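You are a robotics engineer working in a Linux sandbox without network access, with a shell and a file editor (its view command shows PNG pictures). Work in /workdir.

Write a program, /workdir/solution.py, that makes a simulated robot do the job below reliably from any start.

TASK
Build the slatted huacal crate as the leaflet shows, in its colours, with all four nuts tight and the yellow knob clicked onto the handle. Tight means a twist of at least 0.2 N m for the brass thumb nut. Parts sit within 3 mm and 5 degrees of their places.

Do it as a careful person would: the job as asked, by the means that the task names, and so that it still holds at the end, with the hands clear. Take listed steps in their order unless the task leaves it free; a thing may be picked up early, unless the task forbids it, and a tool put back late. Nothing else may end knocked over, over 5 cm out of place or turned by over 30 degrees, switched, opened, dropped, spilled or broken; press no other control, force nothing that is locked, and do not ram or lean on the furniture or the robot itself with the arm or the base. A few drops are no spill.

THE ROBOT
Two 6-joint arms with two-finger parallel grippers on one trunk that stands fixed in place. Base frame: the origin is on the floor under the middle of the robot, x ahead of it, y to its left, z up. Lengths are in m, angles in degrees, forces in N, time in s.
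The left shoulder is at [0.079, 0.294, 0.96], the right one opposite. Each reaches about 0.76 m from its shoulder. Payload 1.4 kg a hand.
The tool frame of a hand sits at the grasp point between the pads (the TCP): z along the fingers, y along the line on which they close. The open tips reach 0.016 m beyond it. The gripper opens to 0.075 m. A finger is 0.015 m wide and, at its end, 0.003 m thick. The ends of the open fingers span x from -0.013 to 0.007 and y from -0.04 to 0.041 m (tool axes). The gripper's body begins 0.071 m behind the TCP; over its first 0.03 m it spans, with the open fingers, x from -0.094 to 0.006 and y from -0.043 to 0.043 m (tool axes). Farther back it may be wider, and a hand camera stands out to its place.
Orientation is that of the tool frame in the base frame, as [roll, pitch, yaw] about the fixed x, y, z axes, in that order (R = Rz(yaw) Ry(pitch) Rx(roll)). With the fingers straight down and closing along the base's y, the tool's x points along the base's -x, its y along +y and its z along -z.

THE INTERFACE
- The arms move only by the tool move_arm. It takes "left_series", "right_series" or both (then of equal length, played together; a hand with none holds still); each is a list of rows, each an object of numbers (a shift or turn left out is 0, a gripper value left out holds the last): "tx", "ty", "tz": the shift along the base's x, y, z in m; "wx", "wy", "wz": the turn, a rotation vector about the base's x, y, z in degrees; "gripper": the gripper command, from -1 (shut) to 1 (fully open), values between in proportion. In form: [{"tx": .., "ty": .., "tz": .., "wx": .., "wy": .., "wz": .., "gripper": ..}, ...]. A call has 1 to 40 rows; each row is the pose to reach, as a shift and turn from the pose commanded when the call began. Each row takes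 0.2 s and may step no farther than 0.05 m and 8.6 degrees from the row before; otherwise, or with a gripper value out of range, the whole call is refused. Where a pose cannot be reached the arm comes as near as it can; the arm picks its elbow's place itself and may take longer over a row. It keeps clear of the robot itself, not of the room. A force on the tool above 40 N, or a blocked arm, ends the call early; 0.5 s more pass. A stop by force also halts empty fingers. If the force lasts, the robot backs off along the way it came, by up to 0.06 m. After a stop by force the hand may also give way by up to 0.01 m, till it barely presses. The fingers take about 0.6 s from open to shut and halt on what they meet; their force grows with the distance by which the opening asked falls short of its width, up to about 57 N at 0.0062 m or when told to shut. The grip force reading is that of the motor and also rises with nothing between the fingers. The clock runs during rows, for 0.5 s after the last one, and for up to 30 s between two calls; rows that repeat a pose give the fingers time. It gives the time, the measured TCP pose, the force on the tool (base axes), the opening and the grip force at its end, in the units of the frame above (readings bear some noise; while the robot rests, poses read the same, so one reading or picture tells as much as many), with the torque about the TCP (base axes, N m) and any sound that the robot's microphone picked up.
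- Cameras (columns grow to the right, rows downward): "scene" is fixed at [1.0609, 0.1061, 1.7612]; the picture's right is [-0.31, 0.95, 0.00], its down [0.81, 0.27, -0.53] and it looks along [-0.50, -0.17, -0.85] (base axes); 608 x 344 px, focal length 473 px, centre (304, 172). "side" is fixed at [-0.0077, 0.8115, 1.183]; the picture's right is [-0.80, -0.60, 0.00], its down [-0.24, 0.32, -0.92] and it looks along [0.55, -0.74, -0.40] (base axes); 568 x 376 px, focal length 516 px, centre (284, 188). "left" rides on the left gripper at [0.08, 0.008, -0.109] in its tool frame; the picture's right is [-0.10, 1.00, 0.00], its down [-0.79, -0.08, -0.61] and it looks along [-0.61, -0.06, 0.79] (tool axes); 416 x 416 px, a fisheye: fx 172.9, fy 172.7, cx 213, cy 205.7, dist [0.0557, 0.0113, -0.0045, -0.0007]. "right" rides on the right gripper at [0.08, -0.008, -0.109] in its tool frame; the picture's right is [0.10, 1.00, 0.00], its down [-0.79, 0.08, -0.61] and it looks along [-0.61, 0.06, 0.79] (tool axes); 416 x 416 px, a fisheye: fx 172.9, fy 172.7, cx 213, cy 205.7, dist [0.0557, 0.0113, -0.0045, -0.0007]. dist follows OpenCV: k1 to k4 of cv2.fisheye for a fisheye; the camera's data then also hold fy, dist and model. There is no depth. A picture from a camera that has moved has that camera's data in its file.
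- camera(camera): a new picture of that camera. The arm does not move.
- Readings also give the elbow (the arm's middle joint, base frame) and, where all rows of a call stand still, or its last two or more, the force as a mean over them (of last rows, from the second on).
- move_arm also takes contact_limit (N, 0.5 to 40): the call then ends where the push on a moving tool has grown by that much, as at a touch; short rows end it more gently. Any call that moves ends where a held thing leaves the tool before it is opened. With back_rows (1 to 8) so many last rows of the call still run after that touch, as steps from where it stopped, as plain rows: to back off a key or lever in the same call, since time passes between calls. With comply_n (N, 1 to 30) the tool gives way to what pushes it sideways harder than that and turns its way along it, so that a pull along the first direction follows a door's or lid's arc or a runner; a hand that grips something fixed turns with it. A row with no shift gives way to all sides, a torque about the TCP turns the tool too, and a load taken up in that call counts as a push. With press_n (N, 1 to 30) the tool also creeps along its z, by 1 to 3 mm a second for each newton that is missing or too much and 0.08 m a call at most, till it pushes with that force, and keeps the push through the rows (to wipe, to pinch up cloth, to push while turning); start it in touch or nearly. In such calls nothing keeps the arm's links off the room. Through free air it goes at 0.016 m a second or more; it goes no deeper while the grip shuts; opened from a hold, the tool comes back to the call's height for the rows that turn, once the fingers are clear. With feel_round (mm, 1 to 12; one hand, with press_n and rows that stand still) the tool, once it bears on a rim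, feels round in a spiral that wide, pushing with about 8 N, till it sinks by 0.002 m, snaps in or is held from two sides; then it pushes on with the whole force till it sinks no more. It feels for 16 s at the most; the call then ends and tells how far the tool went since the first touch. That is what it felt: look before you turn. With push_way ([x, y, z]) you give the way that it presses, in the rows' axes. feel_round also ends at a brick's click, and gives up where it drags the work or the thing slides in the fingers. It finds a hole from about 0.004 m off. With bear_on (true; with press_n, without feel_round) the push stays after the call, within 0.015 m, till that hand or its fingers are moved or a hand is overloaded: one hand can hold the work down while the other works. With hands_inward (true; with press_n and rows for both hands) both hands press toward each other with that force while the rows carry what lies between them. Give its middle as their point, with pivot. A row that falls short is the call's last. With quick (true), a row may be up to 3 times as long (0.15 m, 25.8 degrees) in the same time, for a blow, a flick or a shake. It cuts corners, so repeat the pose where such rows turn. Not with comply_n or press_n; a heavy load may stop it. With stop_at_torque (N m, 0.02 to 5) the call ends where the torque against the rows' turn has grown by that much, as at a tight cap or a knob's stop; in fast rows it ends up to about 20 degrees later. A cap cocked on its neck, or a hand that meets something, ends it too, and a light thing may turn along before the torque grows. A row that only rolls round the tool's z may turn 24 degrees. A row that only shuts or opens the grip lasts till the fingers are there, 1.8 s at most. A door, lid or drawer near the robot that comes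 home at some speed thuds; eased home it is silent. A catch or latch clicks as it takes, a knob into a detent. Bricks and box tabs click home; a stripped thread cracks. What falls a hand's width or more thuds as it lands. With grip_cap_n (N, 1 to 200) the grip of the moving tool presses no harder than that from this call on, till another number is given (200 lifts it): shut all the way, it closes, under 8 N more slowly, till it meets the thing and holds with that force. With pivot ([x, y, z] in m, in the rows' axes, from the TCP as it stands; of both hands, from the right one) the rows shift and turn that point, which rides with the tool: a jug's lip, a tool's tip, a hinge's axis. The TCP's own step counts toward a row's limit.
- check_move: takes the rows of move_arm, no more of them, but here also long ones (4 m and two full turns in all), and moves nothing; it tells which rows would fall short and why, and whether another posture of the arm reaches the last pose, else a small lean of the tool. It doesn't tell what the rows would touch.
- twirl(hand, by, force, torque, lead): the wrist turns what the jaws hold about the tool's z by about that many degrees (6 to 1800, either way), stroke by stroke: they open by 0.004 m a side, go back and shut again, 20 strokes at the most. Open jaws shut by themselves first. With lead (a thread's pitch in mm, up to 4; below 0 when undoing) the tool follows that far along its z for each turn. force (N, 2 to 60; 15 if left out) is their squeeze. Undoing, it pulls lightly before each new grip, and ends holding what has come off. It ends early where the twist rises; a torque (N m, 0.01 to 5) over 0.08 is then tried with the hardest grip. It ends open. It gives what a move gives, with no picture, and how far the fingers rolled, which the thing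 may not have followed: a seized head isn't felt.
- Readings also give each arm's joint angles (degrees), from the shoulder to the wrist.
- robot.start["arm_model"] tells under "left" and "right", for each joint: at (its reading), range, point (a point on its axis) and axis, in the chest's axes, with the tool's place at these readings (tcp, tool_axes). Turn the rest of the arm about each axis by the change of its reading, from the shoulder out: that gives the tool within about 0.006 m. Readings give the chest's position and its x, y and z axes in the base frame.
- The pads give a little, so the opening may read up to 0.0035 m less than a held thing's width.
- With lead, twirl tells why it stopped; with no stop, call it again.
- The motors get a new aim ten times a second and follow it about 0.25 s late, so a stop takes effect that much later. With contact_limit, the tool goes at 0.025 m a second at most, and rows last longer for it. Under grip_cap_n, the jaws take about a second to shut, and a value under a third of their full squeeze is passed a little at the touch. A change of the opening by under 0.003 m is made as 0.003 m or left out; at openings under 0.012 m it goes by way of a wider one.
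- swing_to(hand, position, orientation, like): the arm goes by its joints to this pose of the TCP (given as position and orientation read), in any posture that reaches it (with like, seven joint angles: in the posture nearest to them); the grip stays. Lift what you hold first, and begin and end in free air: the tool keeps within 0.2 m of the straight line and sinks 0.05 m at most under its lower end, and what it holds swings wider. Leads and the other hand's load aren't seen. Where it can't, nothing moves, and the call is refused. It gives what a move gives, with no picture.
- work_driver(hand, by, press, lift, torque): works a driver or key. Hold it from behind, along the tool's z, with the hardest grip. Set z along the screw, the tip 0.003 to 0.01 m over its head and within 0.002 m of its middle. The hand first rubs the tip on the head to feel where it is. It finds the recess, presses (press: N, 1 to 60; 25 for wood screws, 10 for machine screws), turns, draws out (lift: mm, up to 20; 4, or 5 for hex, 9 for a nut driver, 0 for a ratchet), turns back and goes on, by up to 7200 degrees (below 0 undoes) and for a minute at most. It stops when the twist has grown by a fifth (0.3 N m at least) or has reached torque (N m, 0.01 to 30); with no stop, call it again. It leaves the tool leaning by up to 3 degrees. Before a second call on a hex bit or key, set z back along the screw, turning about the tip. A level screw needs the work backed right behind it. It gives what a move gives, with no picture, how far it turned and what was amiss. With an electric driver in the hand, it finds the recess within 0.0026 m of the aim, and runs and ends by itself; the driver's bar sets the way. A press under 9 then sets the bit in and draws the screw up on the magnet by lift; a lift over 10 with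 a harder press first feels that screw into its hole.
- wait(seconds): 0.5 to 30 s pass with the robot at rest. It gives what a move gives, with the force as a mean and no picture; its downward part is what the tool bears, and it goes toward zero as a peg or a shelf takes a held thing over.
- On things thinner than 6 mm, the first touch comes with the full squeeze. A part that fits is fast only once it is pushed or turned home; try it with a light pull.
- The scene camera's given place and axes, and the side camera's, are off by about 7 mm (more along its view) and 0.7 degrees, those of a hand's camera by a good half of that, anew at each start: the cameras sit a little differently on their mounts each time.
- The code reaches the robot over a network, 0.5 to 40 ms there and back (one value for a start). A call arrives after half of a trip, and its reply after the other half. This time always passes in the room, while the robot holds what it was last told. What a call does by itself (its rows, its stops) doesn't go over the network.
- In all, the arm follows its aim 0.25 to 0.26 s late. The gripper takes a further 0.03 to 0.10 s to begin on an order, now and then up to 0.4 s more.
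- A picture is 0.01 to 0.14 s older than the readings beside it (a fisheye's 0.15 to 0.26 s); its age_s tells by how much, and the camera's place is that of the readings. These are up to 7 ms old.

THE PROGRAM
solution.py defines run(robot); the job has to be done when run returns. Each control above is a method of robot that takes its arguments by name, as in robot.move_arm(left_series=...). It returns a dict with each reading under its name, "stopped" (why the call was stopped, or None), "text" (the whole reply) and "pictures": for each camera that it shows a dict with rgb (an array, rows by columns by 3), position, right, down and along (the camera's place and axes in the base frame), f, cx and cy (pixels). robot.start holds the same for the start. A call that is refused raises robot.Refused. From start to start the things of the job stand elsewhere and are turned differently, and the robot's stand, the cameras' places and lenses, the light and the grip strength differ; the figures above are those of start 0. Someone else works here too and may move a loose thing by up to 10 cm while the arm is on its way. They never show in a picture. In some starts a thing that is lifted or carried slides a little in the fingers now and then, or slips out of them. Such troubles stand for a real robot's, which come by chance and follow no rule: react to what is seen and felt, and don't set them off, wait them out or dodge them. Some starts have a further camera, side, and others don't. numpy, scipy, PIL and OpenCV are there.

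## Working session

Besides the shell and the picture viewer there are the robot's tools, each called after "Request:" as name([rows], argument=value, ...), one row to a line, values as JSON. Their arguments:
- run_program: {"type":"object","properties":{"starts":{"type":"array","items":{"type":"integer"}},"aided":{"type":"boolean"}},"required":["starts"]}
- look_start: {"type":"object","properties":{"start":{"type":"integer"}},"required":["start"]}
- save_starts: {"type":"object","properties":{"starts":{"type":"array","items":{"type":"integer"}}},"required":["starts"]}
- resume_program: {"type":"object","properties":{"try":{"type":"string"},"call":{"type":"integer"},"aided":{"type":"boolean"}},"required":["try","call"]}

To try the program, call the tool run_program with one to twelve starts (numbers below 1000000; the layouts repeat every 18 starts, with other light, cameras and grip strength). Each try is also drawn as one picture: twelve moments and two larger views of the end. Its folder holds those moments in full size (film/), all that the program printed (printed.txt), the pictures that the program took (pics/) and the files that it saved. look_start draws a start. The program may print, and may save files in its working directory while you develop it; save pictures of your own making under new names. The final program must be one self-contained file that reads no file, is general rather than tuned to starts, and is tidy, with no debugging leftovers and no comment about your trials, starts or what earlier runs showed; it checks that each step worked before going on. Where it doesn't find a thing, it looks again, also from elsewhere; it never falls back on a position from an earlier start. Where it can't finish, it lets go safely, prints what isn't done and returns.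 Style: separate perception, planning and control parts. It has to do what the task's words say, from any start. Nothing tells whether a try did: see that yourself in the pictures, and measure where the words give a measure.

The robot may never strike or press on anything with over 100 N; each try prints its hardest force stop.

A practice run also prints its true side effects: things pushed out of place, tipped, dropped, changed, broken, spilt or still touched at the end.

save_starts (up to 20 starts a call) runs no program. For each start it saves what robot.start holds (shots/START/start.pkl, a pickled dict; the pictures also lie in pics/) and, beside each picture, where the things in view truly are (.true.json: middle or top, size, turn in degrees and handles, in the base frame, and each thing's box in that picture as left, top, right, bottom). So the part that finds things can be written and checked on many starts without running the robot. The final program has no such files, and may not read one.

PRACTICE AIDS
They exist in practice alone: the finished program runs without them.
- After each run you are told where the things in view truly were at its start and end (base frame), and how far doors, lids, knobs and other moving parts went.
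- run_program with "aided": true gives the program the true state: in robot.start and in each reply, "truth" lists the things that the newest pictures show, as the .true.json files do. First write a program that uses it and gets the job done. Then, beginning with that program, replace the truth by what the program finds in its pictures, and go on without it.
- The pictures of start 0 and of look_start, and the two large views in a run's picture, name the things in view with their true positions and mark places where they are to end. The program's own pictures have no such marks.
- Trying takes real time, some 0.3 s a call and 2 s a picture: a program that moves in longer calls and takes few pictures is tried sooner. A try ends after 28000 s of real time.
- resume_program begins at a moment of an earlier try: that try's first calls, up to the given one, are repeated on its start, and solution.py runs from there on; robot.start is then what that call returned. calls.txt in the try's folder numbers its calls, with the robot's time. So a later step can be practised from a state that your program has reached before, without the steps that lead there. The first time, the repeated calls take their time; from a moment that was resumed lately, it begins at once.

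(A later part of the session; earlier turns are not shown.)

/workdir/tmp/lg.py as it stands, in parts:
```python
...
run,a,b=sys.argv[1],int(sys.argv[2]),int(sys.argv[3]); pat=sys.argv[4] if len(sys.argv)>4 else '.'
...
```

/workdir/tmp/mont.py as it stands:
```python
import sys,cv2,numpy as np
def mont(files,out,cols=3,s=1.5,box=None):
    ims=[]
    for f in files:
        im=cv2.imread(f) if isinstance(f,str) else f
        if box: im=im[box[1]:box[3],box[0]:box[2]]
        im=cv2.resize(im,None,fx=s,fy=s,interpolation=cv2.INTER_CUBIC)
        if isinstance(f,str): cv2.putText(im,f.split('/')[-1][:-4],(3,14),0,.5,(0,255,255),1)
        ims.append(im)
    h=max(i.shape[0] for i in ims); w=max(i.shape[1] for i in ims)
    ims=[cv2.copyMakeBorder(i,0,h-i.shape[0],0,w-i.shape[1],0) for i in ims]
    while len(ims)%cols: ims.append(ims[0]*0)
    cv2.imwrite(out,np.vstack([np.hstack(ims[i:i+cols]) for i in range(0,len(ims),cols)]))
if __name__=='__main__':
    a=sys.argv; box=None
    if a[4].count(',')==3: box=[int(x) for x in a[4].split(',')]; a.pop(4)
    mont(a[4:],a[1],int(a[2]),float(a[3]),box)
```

View /workdir/runs/034_start90/film.png

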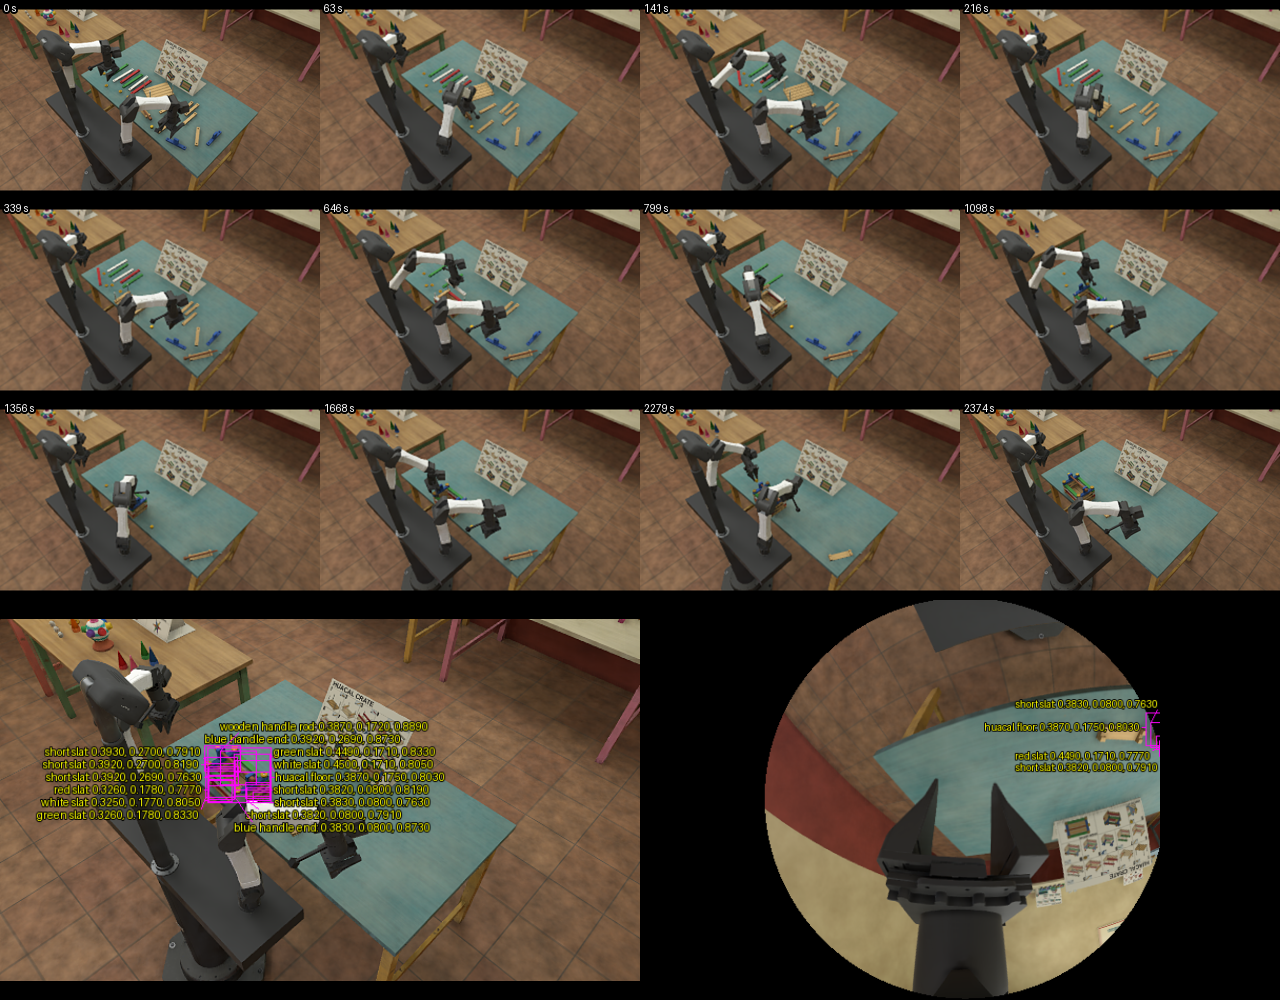

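```bash
cd /workdir && cat tmp/w3.py tmp/lg.py tmp/cl.py; for s in 90 91 92; do ls runs/034_start$s/pics/*.png | sed 's/.*\///' | sort -n | tail -8 | tr '\n' ' '; echo; done; grep -n "SETBACK" runs/034_*/dev.txt | cut -c1-200
```

```text
exec(open('/workdir/tmp/dev.py').read())
def pics(run,ns):
    out={}; f=open(f'/workdir/runs/{run}/log.pkl','rb')
    while len(out)<len(ns):
        n,name,kw,r=pickle.load(f)
        if n in ns: out[n]=cv2.imdecode(list(r['pictures'].values())[0]['png'],1)
    return [out[n] for n in ns]
if __name__=='__main__':
    run=sys.argv[1]; s=float(sys.argv[2]); box=[int(x) for x in sys.argv[3].split(',')]; ns=[int(x) for x in sys.argv[5:]]
    ims=[]
    for n,im in zip(ns,pics(run,ns)):
        im=cv2.resize(im[box[1]:box[3],box[0]:box[2],::-1],None,fx=s,fy=s,interpolation=cv2.INTER_CUBIC); cv2.putText(im,str(n),(3,14),0,.5,(0,255,255),1); ims.append(im)
    mont(ims,'/workdir/tmp/a.png',int(sys.argv[4]),1)
import sys,re
run,a,b=sys.argv[1],int(sys.argv[2]),int(sys.argv[3]); pat=sys.argv[4] if len(sys.argv)>4 else '.'
n=0
for l in open(f'/workdir/runs/{run}/dev.txt'):
    m=re.search(r'(?:look|call|SETBACK) (\d+)',l)
    if m: n=int(m.group(1))
    if a<=n<=b and re.search(pat,l): print(re.sub(r'\s+',' ',l).replace('[ ','[')[:170])
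import pickle,sys,numpy as np
np.set_printoptions(suppress=True,linewidth=200)
run,a,b=sys.argv[1],int(sys.argv[2]),int(sys.argv[3]); f=open(f'/workdir/runs/{run}/log.pkl','rb')
while True:
    try: n,name,kw,r=pickle.load(f)
    except EOFError: break
    if n>b: break
    if n<a or name=='camera': continue
    for s in ('left','right'):
        if s+'_series' in kw:
            rows=kw[s+'_series']; l=rows[-1]
            print(n,s[0],len(rows),'cmd',*['%.0f'%(l.get(k,0)*1e3) for k in('tx','ty','tz')],'/',*['%.0f'%l.get(k,0) for k in('wx','wy','wz')],'g%.2f'%l['gripper'] if 'gripper' in l else '','pos',*['%.1f'%(x*1e3) for x in r[s+'_position']],'yaw %.1f'%r[s+'_orientation'][2],'F',*['%.0f'%x for x in r[s+'_force']],'T',*r[s+'_torque'],'w %.1f'%(r[s+'_grip_width']*1e3),(r['stopped'] or '')[:70])
1547_left.png 1549_left.png 1563_left.png 1567_right.png 1569_right.png 1580_right.png 1587_right.png 1590_scene.png 
1494_left.png 1496_left.png 1507_left.png 1510_right.png 1512_right.png 1522_right.png 1529_right.png 1532_scene.png 
1878_left.png 1880_left.png 1891_left.png 1895_right.png 1897_right.png 1909_right.png 1915_right.png 1918_scene.png 
runs/034_start100/dev.txt:56:SETBACK 153 the nut part is not where it was
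runs/034_start100/dev.txt:649:SETBACK 1201 the floor part is not where it was
runs/034_start100/dev.txt:655:SETBACK 1215 a nut is not where it should be
runs/034_start100/dev.txt:678:SETBACK 1254 the nut part is not where it was
runs/034_start90/dev.txt:206:SETBACK 365 the right arm was stopped: stopped in row 3 (right hand): the held thing left the tool; the commanded pose is now the measured one
runs/034_start90/dev.txt:321:SETBACK 508 the right arm was stopped: stopped in row 3 (right hand): the force on the tool passed its limit at 40 N (the readings are from after the stop); the commanded 
runs/034_start91/dev.txt:25:SETBACK 74 the red part is not where it was
runs/034_start91/dev.txt:69:SETBACK 173 the right arm was stopped: stopped in row 4 (right hand): the held thing left the tool; the commanded pose is now the measured one
runs/034_start91/dev.txt:739:SETBACK 1355 the left arm was stopped: out of reach
runs/034_start92/dev.txt:305:SETBACK 500 the short part is not where it was
runs/034_start92/dev.txt:580:SETBACK 1003 a nut would not go on its post
runs/034_start92/dev.txt:733:SETBACK 1400 the floor part is not where it was
runs/034_start93/dev.txt:83:SETBACK 181 the short part is not where it was
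runs/034_start93/dev.txt:189:SETBACK 322 the left arm was stopped: stopped in row 9 (left hand): the held thing left the tool; the commanded pose is now the measured one
runs/034_start95/dev.txt:121:SETBACK 250 the red part is not where it was
runs/034_start95/dev.txt:126:SETBACK 253 the red part is not where it was
runs/034_start95/dev.txt:421:SETBACK 640 the floor part is not where it was
runs/034_start97/dev.txt:234:SETBACK 419 the floor part is not where it was
runs/034_start97/dev.txt:537:SETBACK 911 the floor part is not where it was
runs/034_start98/dev.txt:364:SETBACK 539 a slat sticks at the threads
```

```bash
cd /workdir && cat > tmp/ends.py <<'E'
import sys,glob,cv2,numpy as np,json
sys.path.insert(0,'/workdir/tmp')
from mont import mont
# the last hand pictures of each run that show much blue and green (the crate)
def best(run,k=1):
    fs=sorted(glob.glob(f'/workdir/runs/{run}/pics/*t.png'),key=lambda f:int(f.split('/')[-1].split('_')[0]))[-9:]
    sc=[]
    for f in fs:
        im=cv2.imread(f); h=cv2.cvtColor(im,cv2.COLOR_BGR2HSV)
        m=(h[...,0]>105)&(h[...,0]<130)&(h[...,1]>140)&(h[...,2]>40)
        sc.append((m.sum(),f,m))
    return fs,sc
if __name__=='__main__':
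    ims=[]
    for run in sys.argv[2:]:
        fs,sc=best(run)
        good=[s for s in sc if s[0]>600][-int(sys.argv[1]):]
        for n,f,m in good:
            im=cv2.imread(f); im=cv2.resize(im[20:300,60:360],None,fx=1.5,fy=1.5,interpolation=cv2.INTER_CUBIC)
            cv2.putText(im,run[9:]+' '+f.split('/')[-1][:-4],(3,14),0,.5,(0,255,255),1); ims.append(im)
    mont(ims,'/workdir/tmp/a.png',4,1)
E
python3 tmp/ends.py 1 $(for s in 90 91 92 93 94 95 96 97 98 99 100 101; do echo 034_start$s; done); python3 tmp/lg.py 034_start90 470 525; python3 tmp/cl.py 034_start90 495 515
```

```text
 look 478 [-0.1 -0.8 0.6] 0.19 *flo364/577 
 there 107.0 110 23 1 
== step call 478 cpu 50 t 697.9 
pick right short [0.66 -0.286 0.74 ] grasp 0.0 32.0 t 582.5 
 look 481 [-0.2 -2.2 0. ] 0.14 flo0/0 *sho110/110 
 look 484 [0.5 0.1 0. ] 0.28 flo0/0 *sho109/110 
 at [-2.3 -0.7 0.1] 
 width 0.0206 0.022 
thread right short [-0.095 0. 0.072] t 717.7 
 look 495 [-0.2 -1.1 0.7] 0.22 *flo449/693 
 load 0.73 [-1.1 -0.1 -0.3] [0. -0. 0.1] 
 over [2.5 -0.8 19.3 2.5 -1.6 19.8] 
 look 498 [-0.6 3.9 -2. ] 0.21 *flo458/691 
 load 0.79 [0.3 0. -0.2] [0. 0. -0.1] 
 over [-0.1 0.3 8.2 -0.1 0.2 7.9] 
 look 501 [-0. -2.3 1.4] 0.25 *flo414/667 
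 load 0.83 [0.1 0. -0.1] [-0. -0. -0.] 
 over [0.6 -1. -3. 0.6 -0.5 -2.7] 
 look 504 [-0. 0.4 -0.2] 0.26 *flo416/676 
 load 0.79 [0.1 -0. -0.1] [-0. 0. -0.1] 
 over [-1.5 -1.1 -3.3 -1.5 -1. -2.5] 
 look 506 [-0. 0.2 -0.1] 0.26 *flo422/675 
 load 0.78 [0.1 0.1 -0.1] [-0. 0. 0.] 
 over [-0.5 0.4 -1.3 -0.5 -0.1 -1.4] 
 peck [0. 0.] [1.2 0.6 -7.6 1.2 0.6 -8.6] [-0.6 -0.7 -0.2] 
SETBACK 508 the right arm was stopped: stopped in row 3 (right hand): the force on the tool passed its limit at 40 N (the readings are from after the stop); the commanded
== step call 508 cpu 53 t 739.4 
thread right short [-0.095 0. 0.072] t 739.4 
 look 510 [-0. 0.5 -0.2] 0.21 *flo447/703 
 load 0.79 [0.5 0.1 -0.2] [-0. 0. -0.] 
 over [1. 0. 15.1 1. -0.4 15.1] 
 look 513 [-0.1 0.6 -0.1] 0.23 *flo442/696 
 load 0.78 [0.1 0. -0.1] [-0. -0. -0.] 
 over [0.1 -1.6 3.2 0.1 -1.1 3.9] 
 look 516 [-0. 0.5 -0.2] 0.26 *flo426/678 
 load 0.76 [0.2 0.1 -0.1] [0. -0. -0.] 
 over [-0.3 -0.6 -1. -0.3 -0.7 -0.5] 
 peck [0. 0.] [0.7 1.9 -10.4 0.7 1.8 -10.3] [-0.5 0.5 0.1] 
 down 0 [-13.6 -14.6] [1. 0. 1.] 
 led 0.0 [1.6 0.8 1.6 1.6 1.2 0.2] 
 look 522 [-0.2 0.6 -0.4] 0.31 *flo500/796 
 there 67.0 86 21 9 
== step call 522 cpu 55 t 761.7 
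pick right short [0.674 -0.329 0.74 ] grasp 0.0 39.0 t 761.7 
 look 524 [0.3 -1.9 -0.5] 0.13 flo0/0 *sho109/110 
496 r 6 cmd -2 2 -15 / 0 -0 -0  pos 374.2 -59.1 903.4 yaw 176.2 F -0 -0 0 T 0.0 -0.01 0.01 w 20.6 
497 r 6 cmd -1 -0 -3 / -0 1 -0  pos 371.9 -60.5 898.6 yaw 176.5 F -2 -2 -0 T 0.02 0.0 0.05 w 20.6 
499 r 6 cmd -0 -0 -8 / -0 0 -0  pos 372.8 -60.6 891.2 yaw 176.5 F -1 -1 -0 T -0.03 -0.01 0.01 w 20.6 
500 r 6 cmd -0 -0 -0 / 0 0 -0  pos 373.2 -60.6 891.0 yaw 176.2 F 0 1 0 T -0.03 0.01 0.0 w 20.6 
502 r 6 cmd -0 1 3 / -0 -0 0  pos 371.9 -61.0 890.7 yaw 176.4 F 0 0 -1 T 0.02 -0.01 0.02 w 20.6 
503 r 6 cmd 0 1 2 / -0 -0 0  pos 371.4 -60.9 891.1 yaw 176.8 F 1 -0 -1 T 0.0 -0.02 0.06 w 20.6 
505 r 6 cmd 1 1 2 / 0 -0 0  pos 372.2 -59.7 893.1 yaw 177.0 F 0 -0 -1 T -0.02 -0.04 0.04 w 20.6 
507 r 9 cmd 1 0 -16 / 0 0 -0  pos 373.9 -59.2 882.3 yaw 176.6 F -1 -1 -0 T -0.04 0.04 0.02 w 20.6 
508 r 20 cmd 0 0 -16 / 0 0 -0  pos 375.2 -59.8 875.7 yaw 177.0 F -0 0 0 T -0.04 -0.06 0.02 w 20.6 stopped in row 3 (right hand): the force on the tool passed its limit 
509 r 7 cmd -3 -0 37 / 0 0 -0  pos 373.2 -60.6 909.6 yaw 176.9 F 1 0 -0 T 0.01 0.0 -0.01 w 20.6 
511 r 6 cmd -1 0 -12 / 0 0 -0  pos 373.0 -61.8 901.0 yaw 176.5 F -0 -0 0 T -0.05 0.02 0.01 w 20.6 
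512 r 6 cmd -0 1 -2 / -0 0 -0  pos 372.1 -61.3 898.0 yaw 176.5 F -1 -1 -1 T 0.02 -0.02 0.01 w 20.6 
514 r 6 cmd -0 1 -4 / 0 -0 0  pos 371.2 -60.8 893.4 yaw 176.8 F 0 0 0 T 0.0 0.01 0.04 w 20.6 
515 r 6 cmd 0 1 1 / 0 -0 -0  pos 371.5 -60.7 893.8 yaw 176.8 F -1 -1 -1 T 0.03 -0.02 0.02 w 20.6 
```

View /workdir/tmp/a.png

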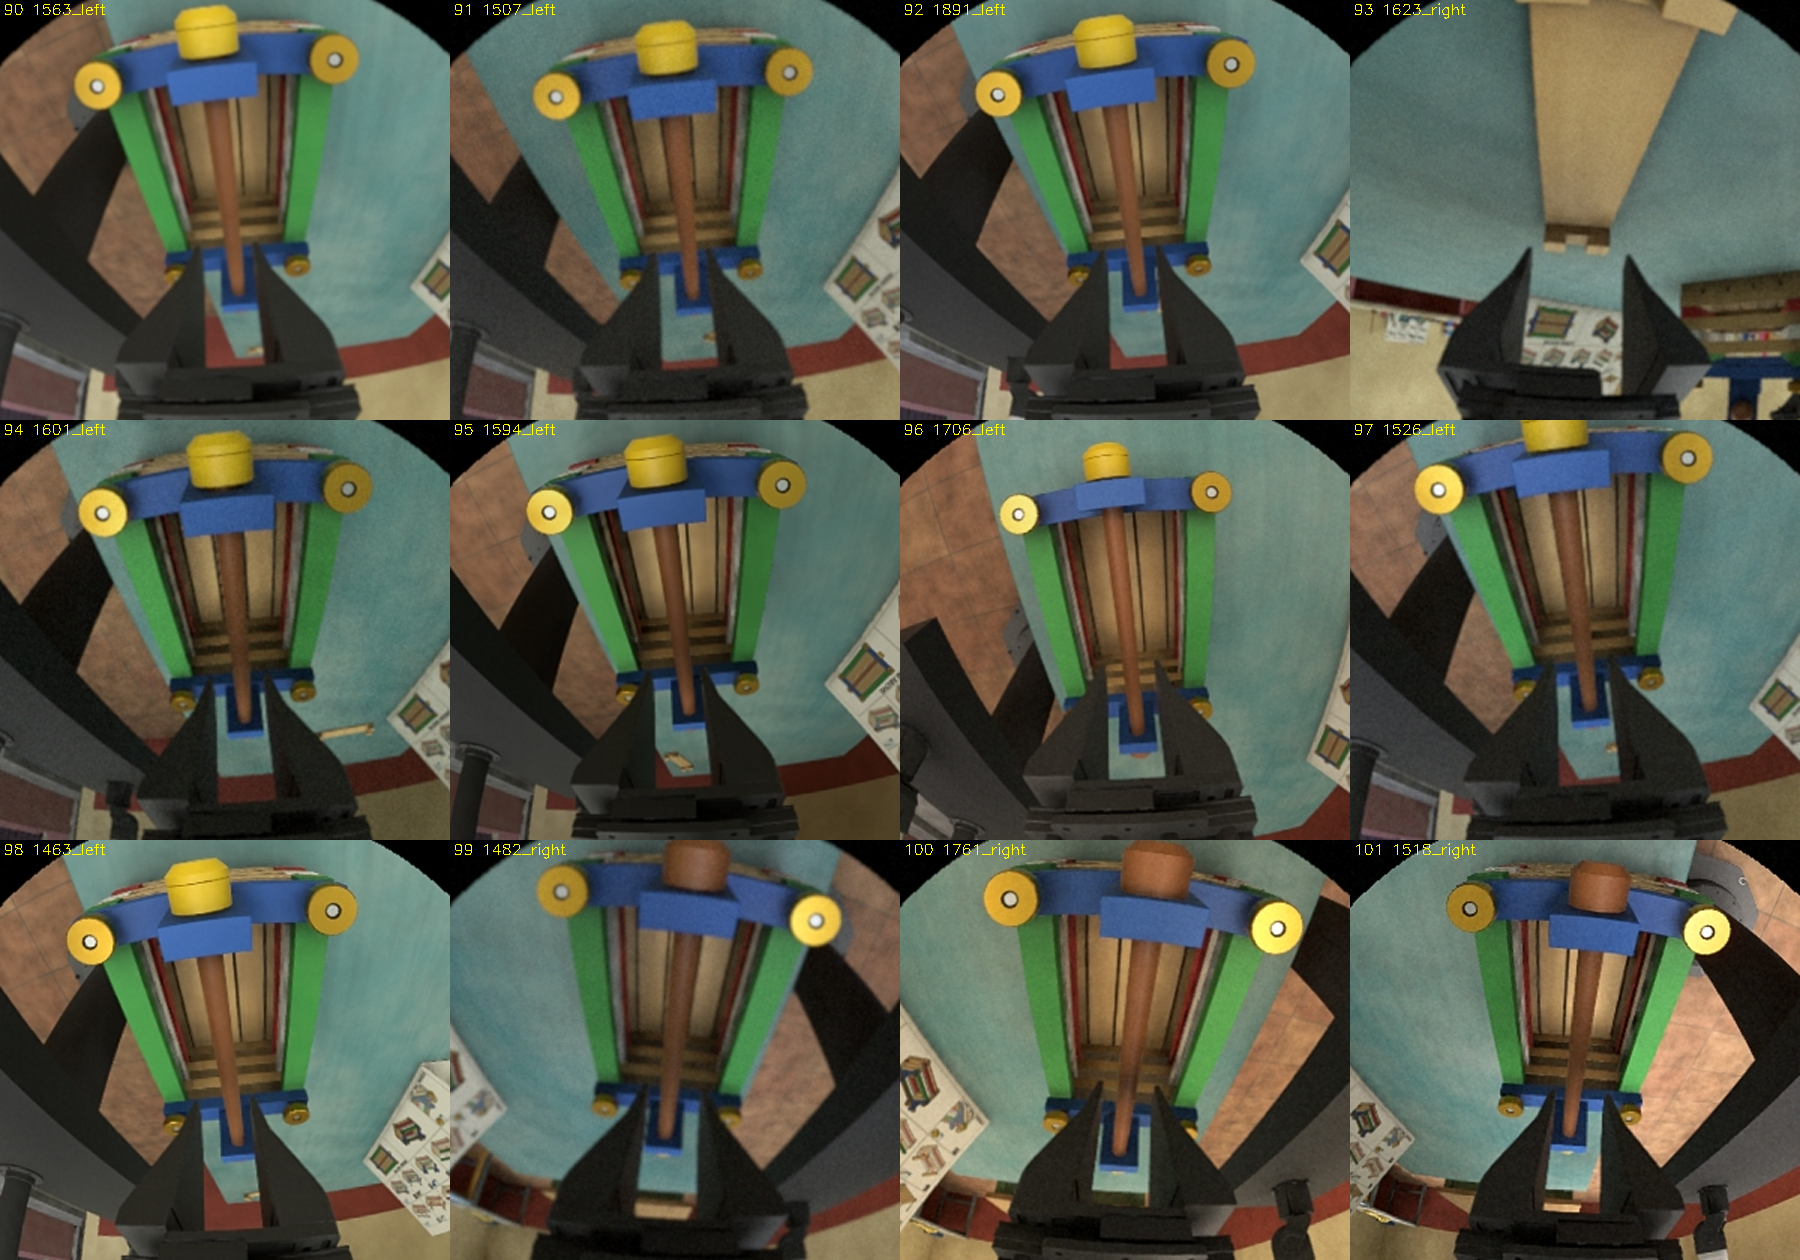

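```bash
cd /workdir && for s in 90 91 92 93 94 95 96 97 98 99 100 101; do echo "== $s"; grep -E "tight|twist|click|knob " runs/034_start$s/dev.txt | cut -c1-150 | tail -14; done | head -150; sed -n 1,75p src/c_parts.py
```

```text
== 90
      refound knob [ 0.3511 -0.231   0.74  ] [array([ 0.3483, -0.2328,  0.74  ])]
      refound knob [ 0.3471 -0.2336  0.74  ] [array([ 0.3437, -0.23  ,  0.74  ])]
      refound knob [ 0.3429 -0.2323  0.74  ] [array([ 0.3466, -0.2314,  0.74  ])]
tighten left [0.095 0.062 0.114]
tighten left [ 0.095 -0.062  0.114]
tighten right [-0.095  0.062  0.114]
tighten right [-0.095 -0.062  0.114]
pick left knob [ 0.345 -0.231  0.74 ] grasp 0.0 32.0 t 2213.2
put left knob [0.4  0.3  0.74] -30.0
pick left knob [0.402 0.301 0.74 ] grasp 0.0 38.0 t 2249.0
knob left t 2267.9
== 91
      refound knob [ 0.2455 -0.1504  0.74  ] [array([ 0.2417, -0.1487,  0.74  ])]
tighten left [0.095 0.062 0.114]
tighten left [ 0.095 -0.062  0.114]
tighten right [-0.095  0.062  0.114]
tighten right [-0.095 -0.062  0.114]
pick left knob [ 0.246 -0.151  0.74 ] grasp 0.0 25.0 t 2106.4
pick left knob [ 0.241 -0.15   0.74 ] grasp 0.0 32.0 t 2126.2
put left knob [0.4  0.3  0.74] -60.0
pick left knob [0.398 0.304 0.74 ] grasp 0.0 38.0 t 2153.8
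knob left t 2171.2
== 92
tighten left [0.095 0.062 0.114]
tighten left [ 0.095 -0.062  0.114]
tighten right [-0.095  0.062  0.114]
tighten right [-0.095 -0.062  0.114]
pick right knob [ 0.364 -0.558  0.74 ] grasp 0.0 0.0 t 2665.8
put right knob [ 0.5  -0.08  0.74] -60.0
pick left knob [ 0.499 -0.08   0.74 ] grasp 0.0 38.0 t 2674.6
knob left t 2723.0
== 93
      refound knob [ 0.3633 -0.1554  0.74  ] [array([ 0.36  , -0.1555,  0.74  ])]
      refound knob [ 0.3571 -0.1566  0.74  ] [array([ 0.361 , -0.1554,  0.74  ])]
tighten left [0.095 0.062 0.114]
tighten left [ 0.095 -0.062  0.114]
tighten right [-0.095  0.062  0.114]
tighten right [-0.095 -0.062  0.114]
pick left knob [ 0.365 -0.155  0.74 ] grasp 0.0 25.0 t 2304.2
put left knob [0.4  0.3  0.74] -75.0
pick left knob [0.399 0.301 0.74 ] grasp 0.0 38.0 t 2339.1
knob left t 2357.8
== 94
      refound knob [ 0.432  -0.3074  0.74  ] [array([ 0.4378, -0.3101,  0.74  ])]
      refound knob [ 0.4377 -0.3097  0.74  ] [array([ 0.4329, -0.3109,  0.74  ])]
tighten left [0.095 0.062 0.114]
tighten left [ 0.095 -0.062  0.114]
tighten right [-0.095  0.062  0.114]
tighten right [-0.095 -0.062  0.114]
pick right knob [ 0.433 -0.309  0.74 ] grasp 0.0 0.0 t 2269.7
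put right knob [ 0.44 -0.14  0.74] 30.0
pick left knob [ 0.441 -0.139  0.74 ] grasp 0.0 38.0 t 2278.2
knob left t 2340.4
== 95
      refound knob [ 0.397  -0.1673  0.74  ] [array([ 0.399 , -0.1656,  0.74  ])]
tighten left [0.095 0.062 0.114]
tighten left [ 0.095 -0.062  0.114]
tighten right [-0.095  0.062  0.114]
tighten right [-0.095 -0.062  0.114]
pick left knob [ 0.398 -0.164  0.74 ] grasp 0.0 25.0 t 2230.9
put left knob [0.4  0.3  0.74] -30.0
pick left knob [0.4  0.3  0.74] grasp 0.0 38.0 t 2266.7
knob left t 2285.3
== 96
tighten left [0.095 0.062 0.114]
tighten left [ 0.095 -0.062  0.114]
tighten right [-0.095  0.062  0.114]
tighten right [-0.095 -0.062  0.114]
pick right knob [ 0.605 -0.31   0.74 ] grasp 0.0 25.0 t 2377.6
put right knob [0.52 0.02 0.74] 75.0
pick left knob [0.522 0.017 0.74 ] grasp 0.0 38.0 t 2384.4
knob left t 2431.9
== 97
tighten left [0.095 0.062 0.114]
tighten left [ 0.095 -0.062  0.114]
tighten right [-0.095  0.062  0.114]
tighten right [-0.095 -0.062  0.114]
pick left knob [ 0.391 -0.273  0.74 ] grasp 0.0 45.0 t 2164.2
put left knob [0.4  0.3  0.74] -60.0
pick left knob [0.401 0.302 0.74 ] grasp 0.0 38.0 t 2201.3
knob left t 2220.9
== 98
tighten left [0.095 0.062 0.114]
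tighten left [ 0.095 -0.062  0.114]
tighten right [-0.095  0.062  0.114]
tighten right [-0.095 -0.062  0.114]
pick right knob [ 0.641 -0.552  0.74 ] grasp 0.0 45.0 t 2121.3
put right knob [0.52 0.08 0.74] 90.0
pick left knob [0.522 0.074 0.74 ] grasp 0.0 38.0 t 2128.2
knob left t 2181.2
== 99
tighten left [0.095 0.062 0.114]
tighten left [ 0.095 -0.062  0.114]
tighten right [-0.095  0.062  0.114]
tighten right [-0.095 -0.062  0.114]
pick right knob [ 0.354 -0.338  0.74 ] grasp 0.0 0.0 t 2097.5
put right knob [ 0.5  -0.04  0.74] -60.0
pick left knob [ 0.5  -0.04  0.74] grasp 0.0 38.0 t 2105.0
knob left t 2156.8
== 100
tighten left [0.095 0.062 0.114]
tighten left [ 0.095 -0.062  0.114]
tighten right [-0.095  0.062  0.114]
tighten right [-0.095 -0.062  0.114]
pick right knob [ 0.432 -0.448  0.74 ] grasp 0.0 0.0 t 2507.0
put right knob [ 0.5  -0.04  0.74] -60.0
pick left knob [ 0.503 -0.04   0.74 ] grasp 0.0 38.0 t 2513.9
knob left t 2568.7
== 101
tighten left [0.095 0.062 0.114]
tighten left [ 0.095 -0.062  0.114]
tighten right [-0.095  0.062  0.114]
tighten right [-0.095 -0.062  0.114]
pick right knob [ 0.446 -0.348  0.74 ] grasp 0.0 0.0 t 2129.1
put right knob [ 0.42 -0.12  0.74] -15.0
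pick left knob [ 0.421 -0.118  0.74 ] grasp 0.0 38.0 t 2136.4
knob left t 2187.0

# --------------------------------------------------------------------------------------
# The parts of the kit
# --------------------------------------------------------------------------------------

COLOUR = {'table': (105, 138, 130), 'wood': (213, 188, 129), 'red': (198, 73, 71), 'white': (246, 254, 242),
          'green': (88, 170, 92), 'blue': (55, 92, 154), 'steel': (120, 125, 115), 'thread': (190, 195, 195),
          'brass': (140, 118, 38), 'yellow': (210, 190, 45), 'rod': (144, 103, 69)}

TABLE_Z = 0.74
SLAT_W, SLAT_H = 0.022, 0.014
POST_X, POST_Y, POST_R, POST_TOP, THREAD = 0.095, 0.062, 0.004, 0.127, 0.013
HOLE_R, SLAT_END = 0.0047, 0.013
DECK_TOP, DECK_H, DECK_RIM, PLANK_GAP = 0.016, 0.008, 0.011, 0.002
LUG_W, LUG_T, LUG_TOP, EYE_Z, EYE_R = 0.034, 0.014, 0.066, 0.05, 0.0068
NUT_R, NUT_H, NUT_HEAD, NUT_COLLAR_R, NUT_BORE = 0.013, 0.013, 0.008, 0.007, 0.004
PITCH, NUT_TRAVEL = 0.00125, 0.007
KNOB_R, KNOB_H, KNOB_CAP_R, KNOB_CAP_H = 0.0118, 0.0145, 0.009, 0.003
ROD_R, ROD_L, HEAD_R, HEAD_L, ROD_Z = 0.006, 0.232, 0.012, 0.016, 0.0173
ROD_TIP, ROD_END = np.array([(ROD_L / 2, 0, ROD_Z), (-ROD_L / 2, 0, ROD_Z)])
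REST_L, REST_W, REST_H, REST_BLOCK, REST_TOP = 0.156, 0.04, 0.004, 0.016, 0.018

KIT = {'floor': 1, 'short': 6, 'red': 2, 'white': 2, 'green': 2, 'blue': 2, 'nut': 4, 'rod': 1, 'knob': 1, 'rest': 1}
LAYERS = ('short', 'red', 'short', 'white', 'short', 'green', 'blue')
ROUND = ('nut', 'knob')
EYE_HEIGHT, LUG_FACE = DECK_TOP + (len(LAYERS) - 1) * SLAT_H + EYE_Z, POST_X + LUG_T / 2
EDGE, HOLE, GROOVE = 0, 1, 2


class Shape:
    """Solids that hide things, and the points on their edges that a camera can follow."""

    def __init__(self):
        self.boxes, self.cylinders, self.holes, self._edges = [], [], [], []

    def line(self, a, b, faces, kind=EDGE, spacing=0.005):
        a, b = np.asarray(a, float), np.asarray(b, float)
        n = max(1, round(float(norm(b - a)) / spacing))
        for t in (np.arange(n) + 0.5) / n:
            self._edges.append([*(a + t * (b - a)), *unit(b - a), *faces[0], *faces[1], kind])

    def circle(self, centre, axis, radius, kind, count):
        axis = np.asarray(axis, float)
        u = np.roll(np.abs(axis), 1)
        v = np.cross(axis, u)
        for a in (np.arange(count) + 0.5) * 2 * math.pi / count:
            out = u * math.cos(a) + v * math.sin(a)
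            self._edges.append([*(centre + radius * out), *np.cross(out, axis), *axis,
                                *(axis if kind == HOLE else out), kind])

    def box(self, centre, size, colour, edges=True):
        centre, half, e = np.asarray(centre, float), np.asarray(size) / 2, np.eye(3)
        self.boxes.append((centre, half, COLOUR[colour]))
        for i, j, k in ((0, 1, 2), (1, 2, 0), (2, 0, 1)) if edges else ():
            for sj, sk in ((1, 1), (1, -1), (-1, 1), (-1, -1)):
                middle = centre + sj * half[j] * e[j] + sk * half[k] * e[k]
                self.line(middle - half[i] * e[i], middle + half[i] * e[i], (sj * e[j], sk * e[k]))

    def cylinder(self, centre, axis, radius, length, colour, rims=(1, -1), spacing=0.005):
        centre, axis = np.asarray(centre, float), np.asarray(axis, float)
        self.cylinders.append((centre, axis, radius, length / 2, COLOUR[colour], max(2, round(length / spacing))))
        for end in rims:
            self.circle(centre + end * axis * length / 2, end * axis, radius, EDGE, 12 if radius < 0.007 else 24)

    def hole(self, centre, axis, radius):
        self.holes.append((np.asarray(centre, float), np.asarray(axis, float), radius))
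        self.circle(np.asarray(centre, float), axis, radius, HOLE, 16)

    def done(self):
        self.edges = np.array(self._edges)
        self.radius = norm(self.edges[:, :3], axis=1).max()
        return self

    def joined(self, other, T):
        """This shape and another one that is set square to it."""
```

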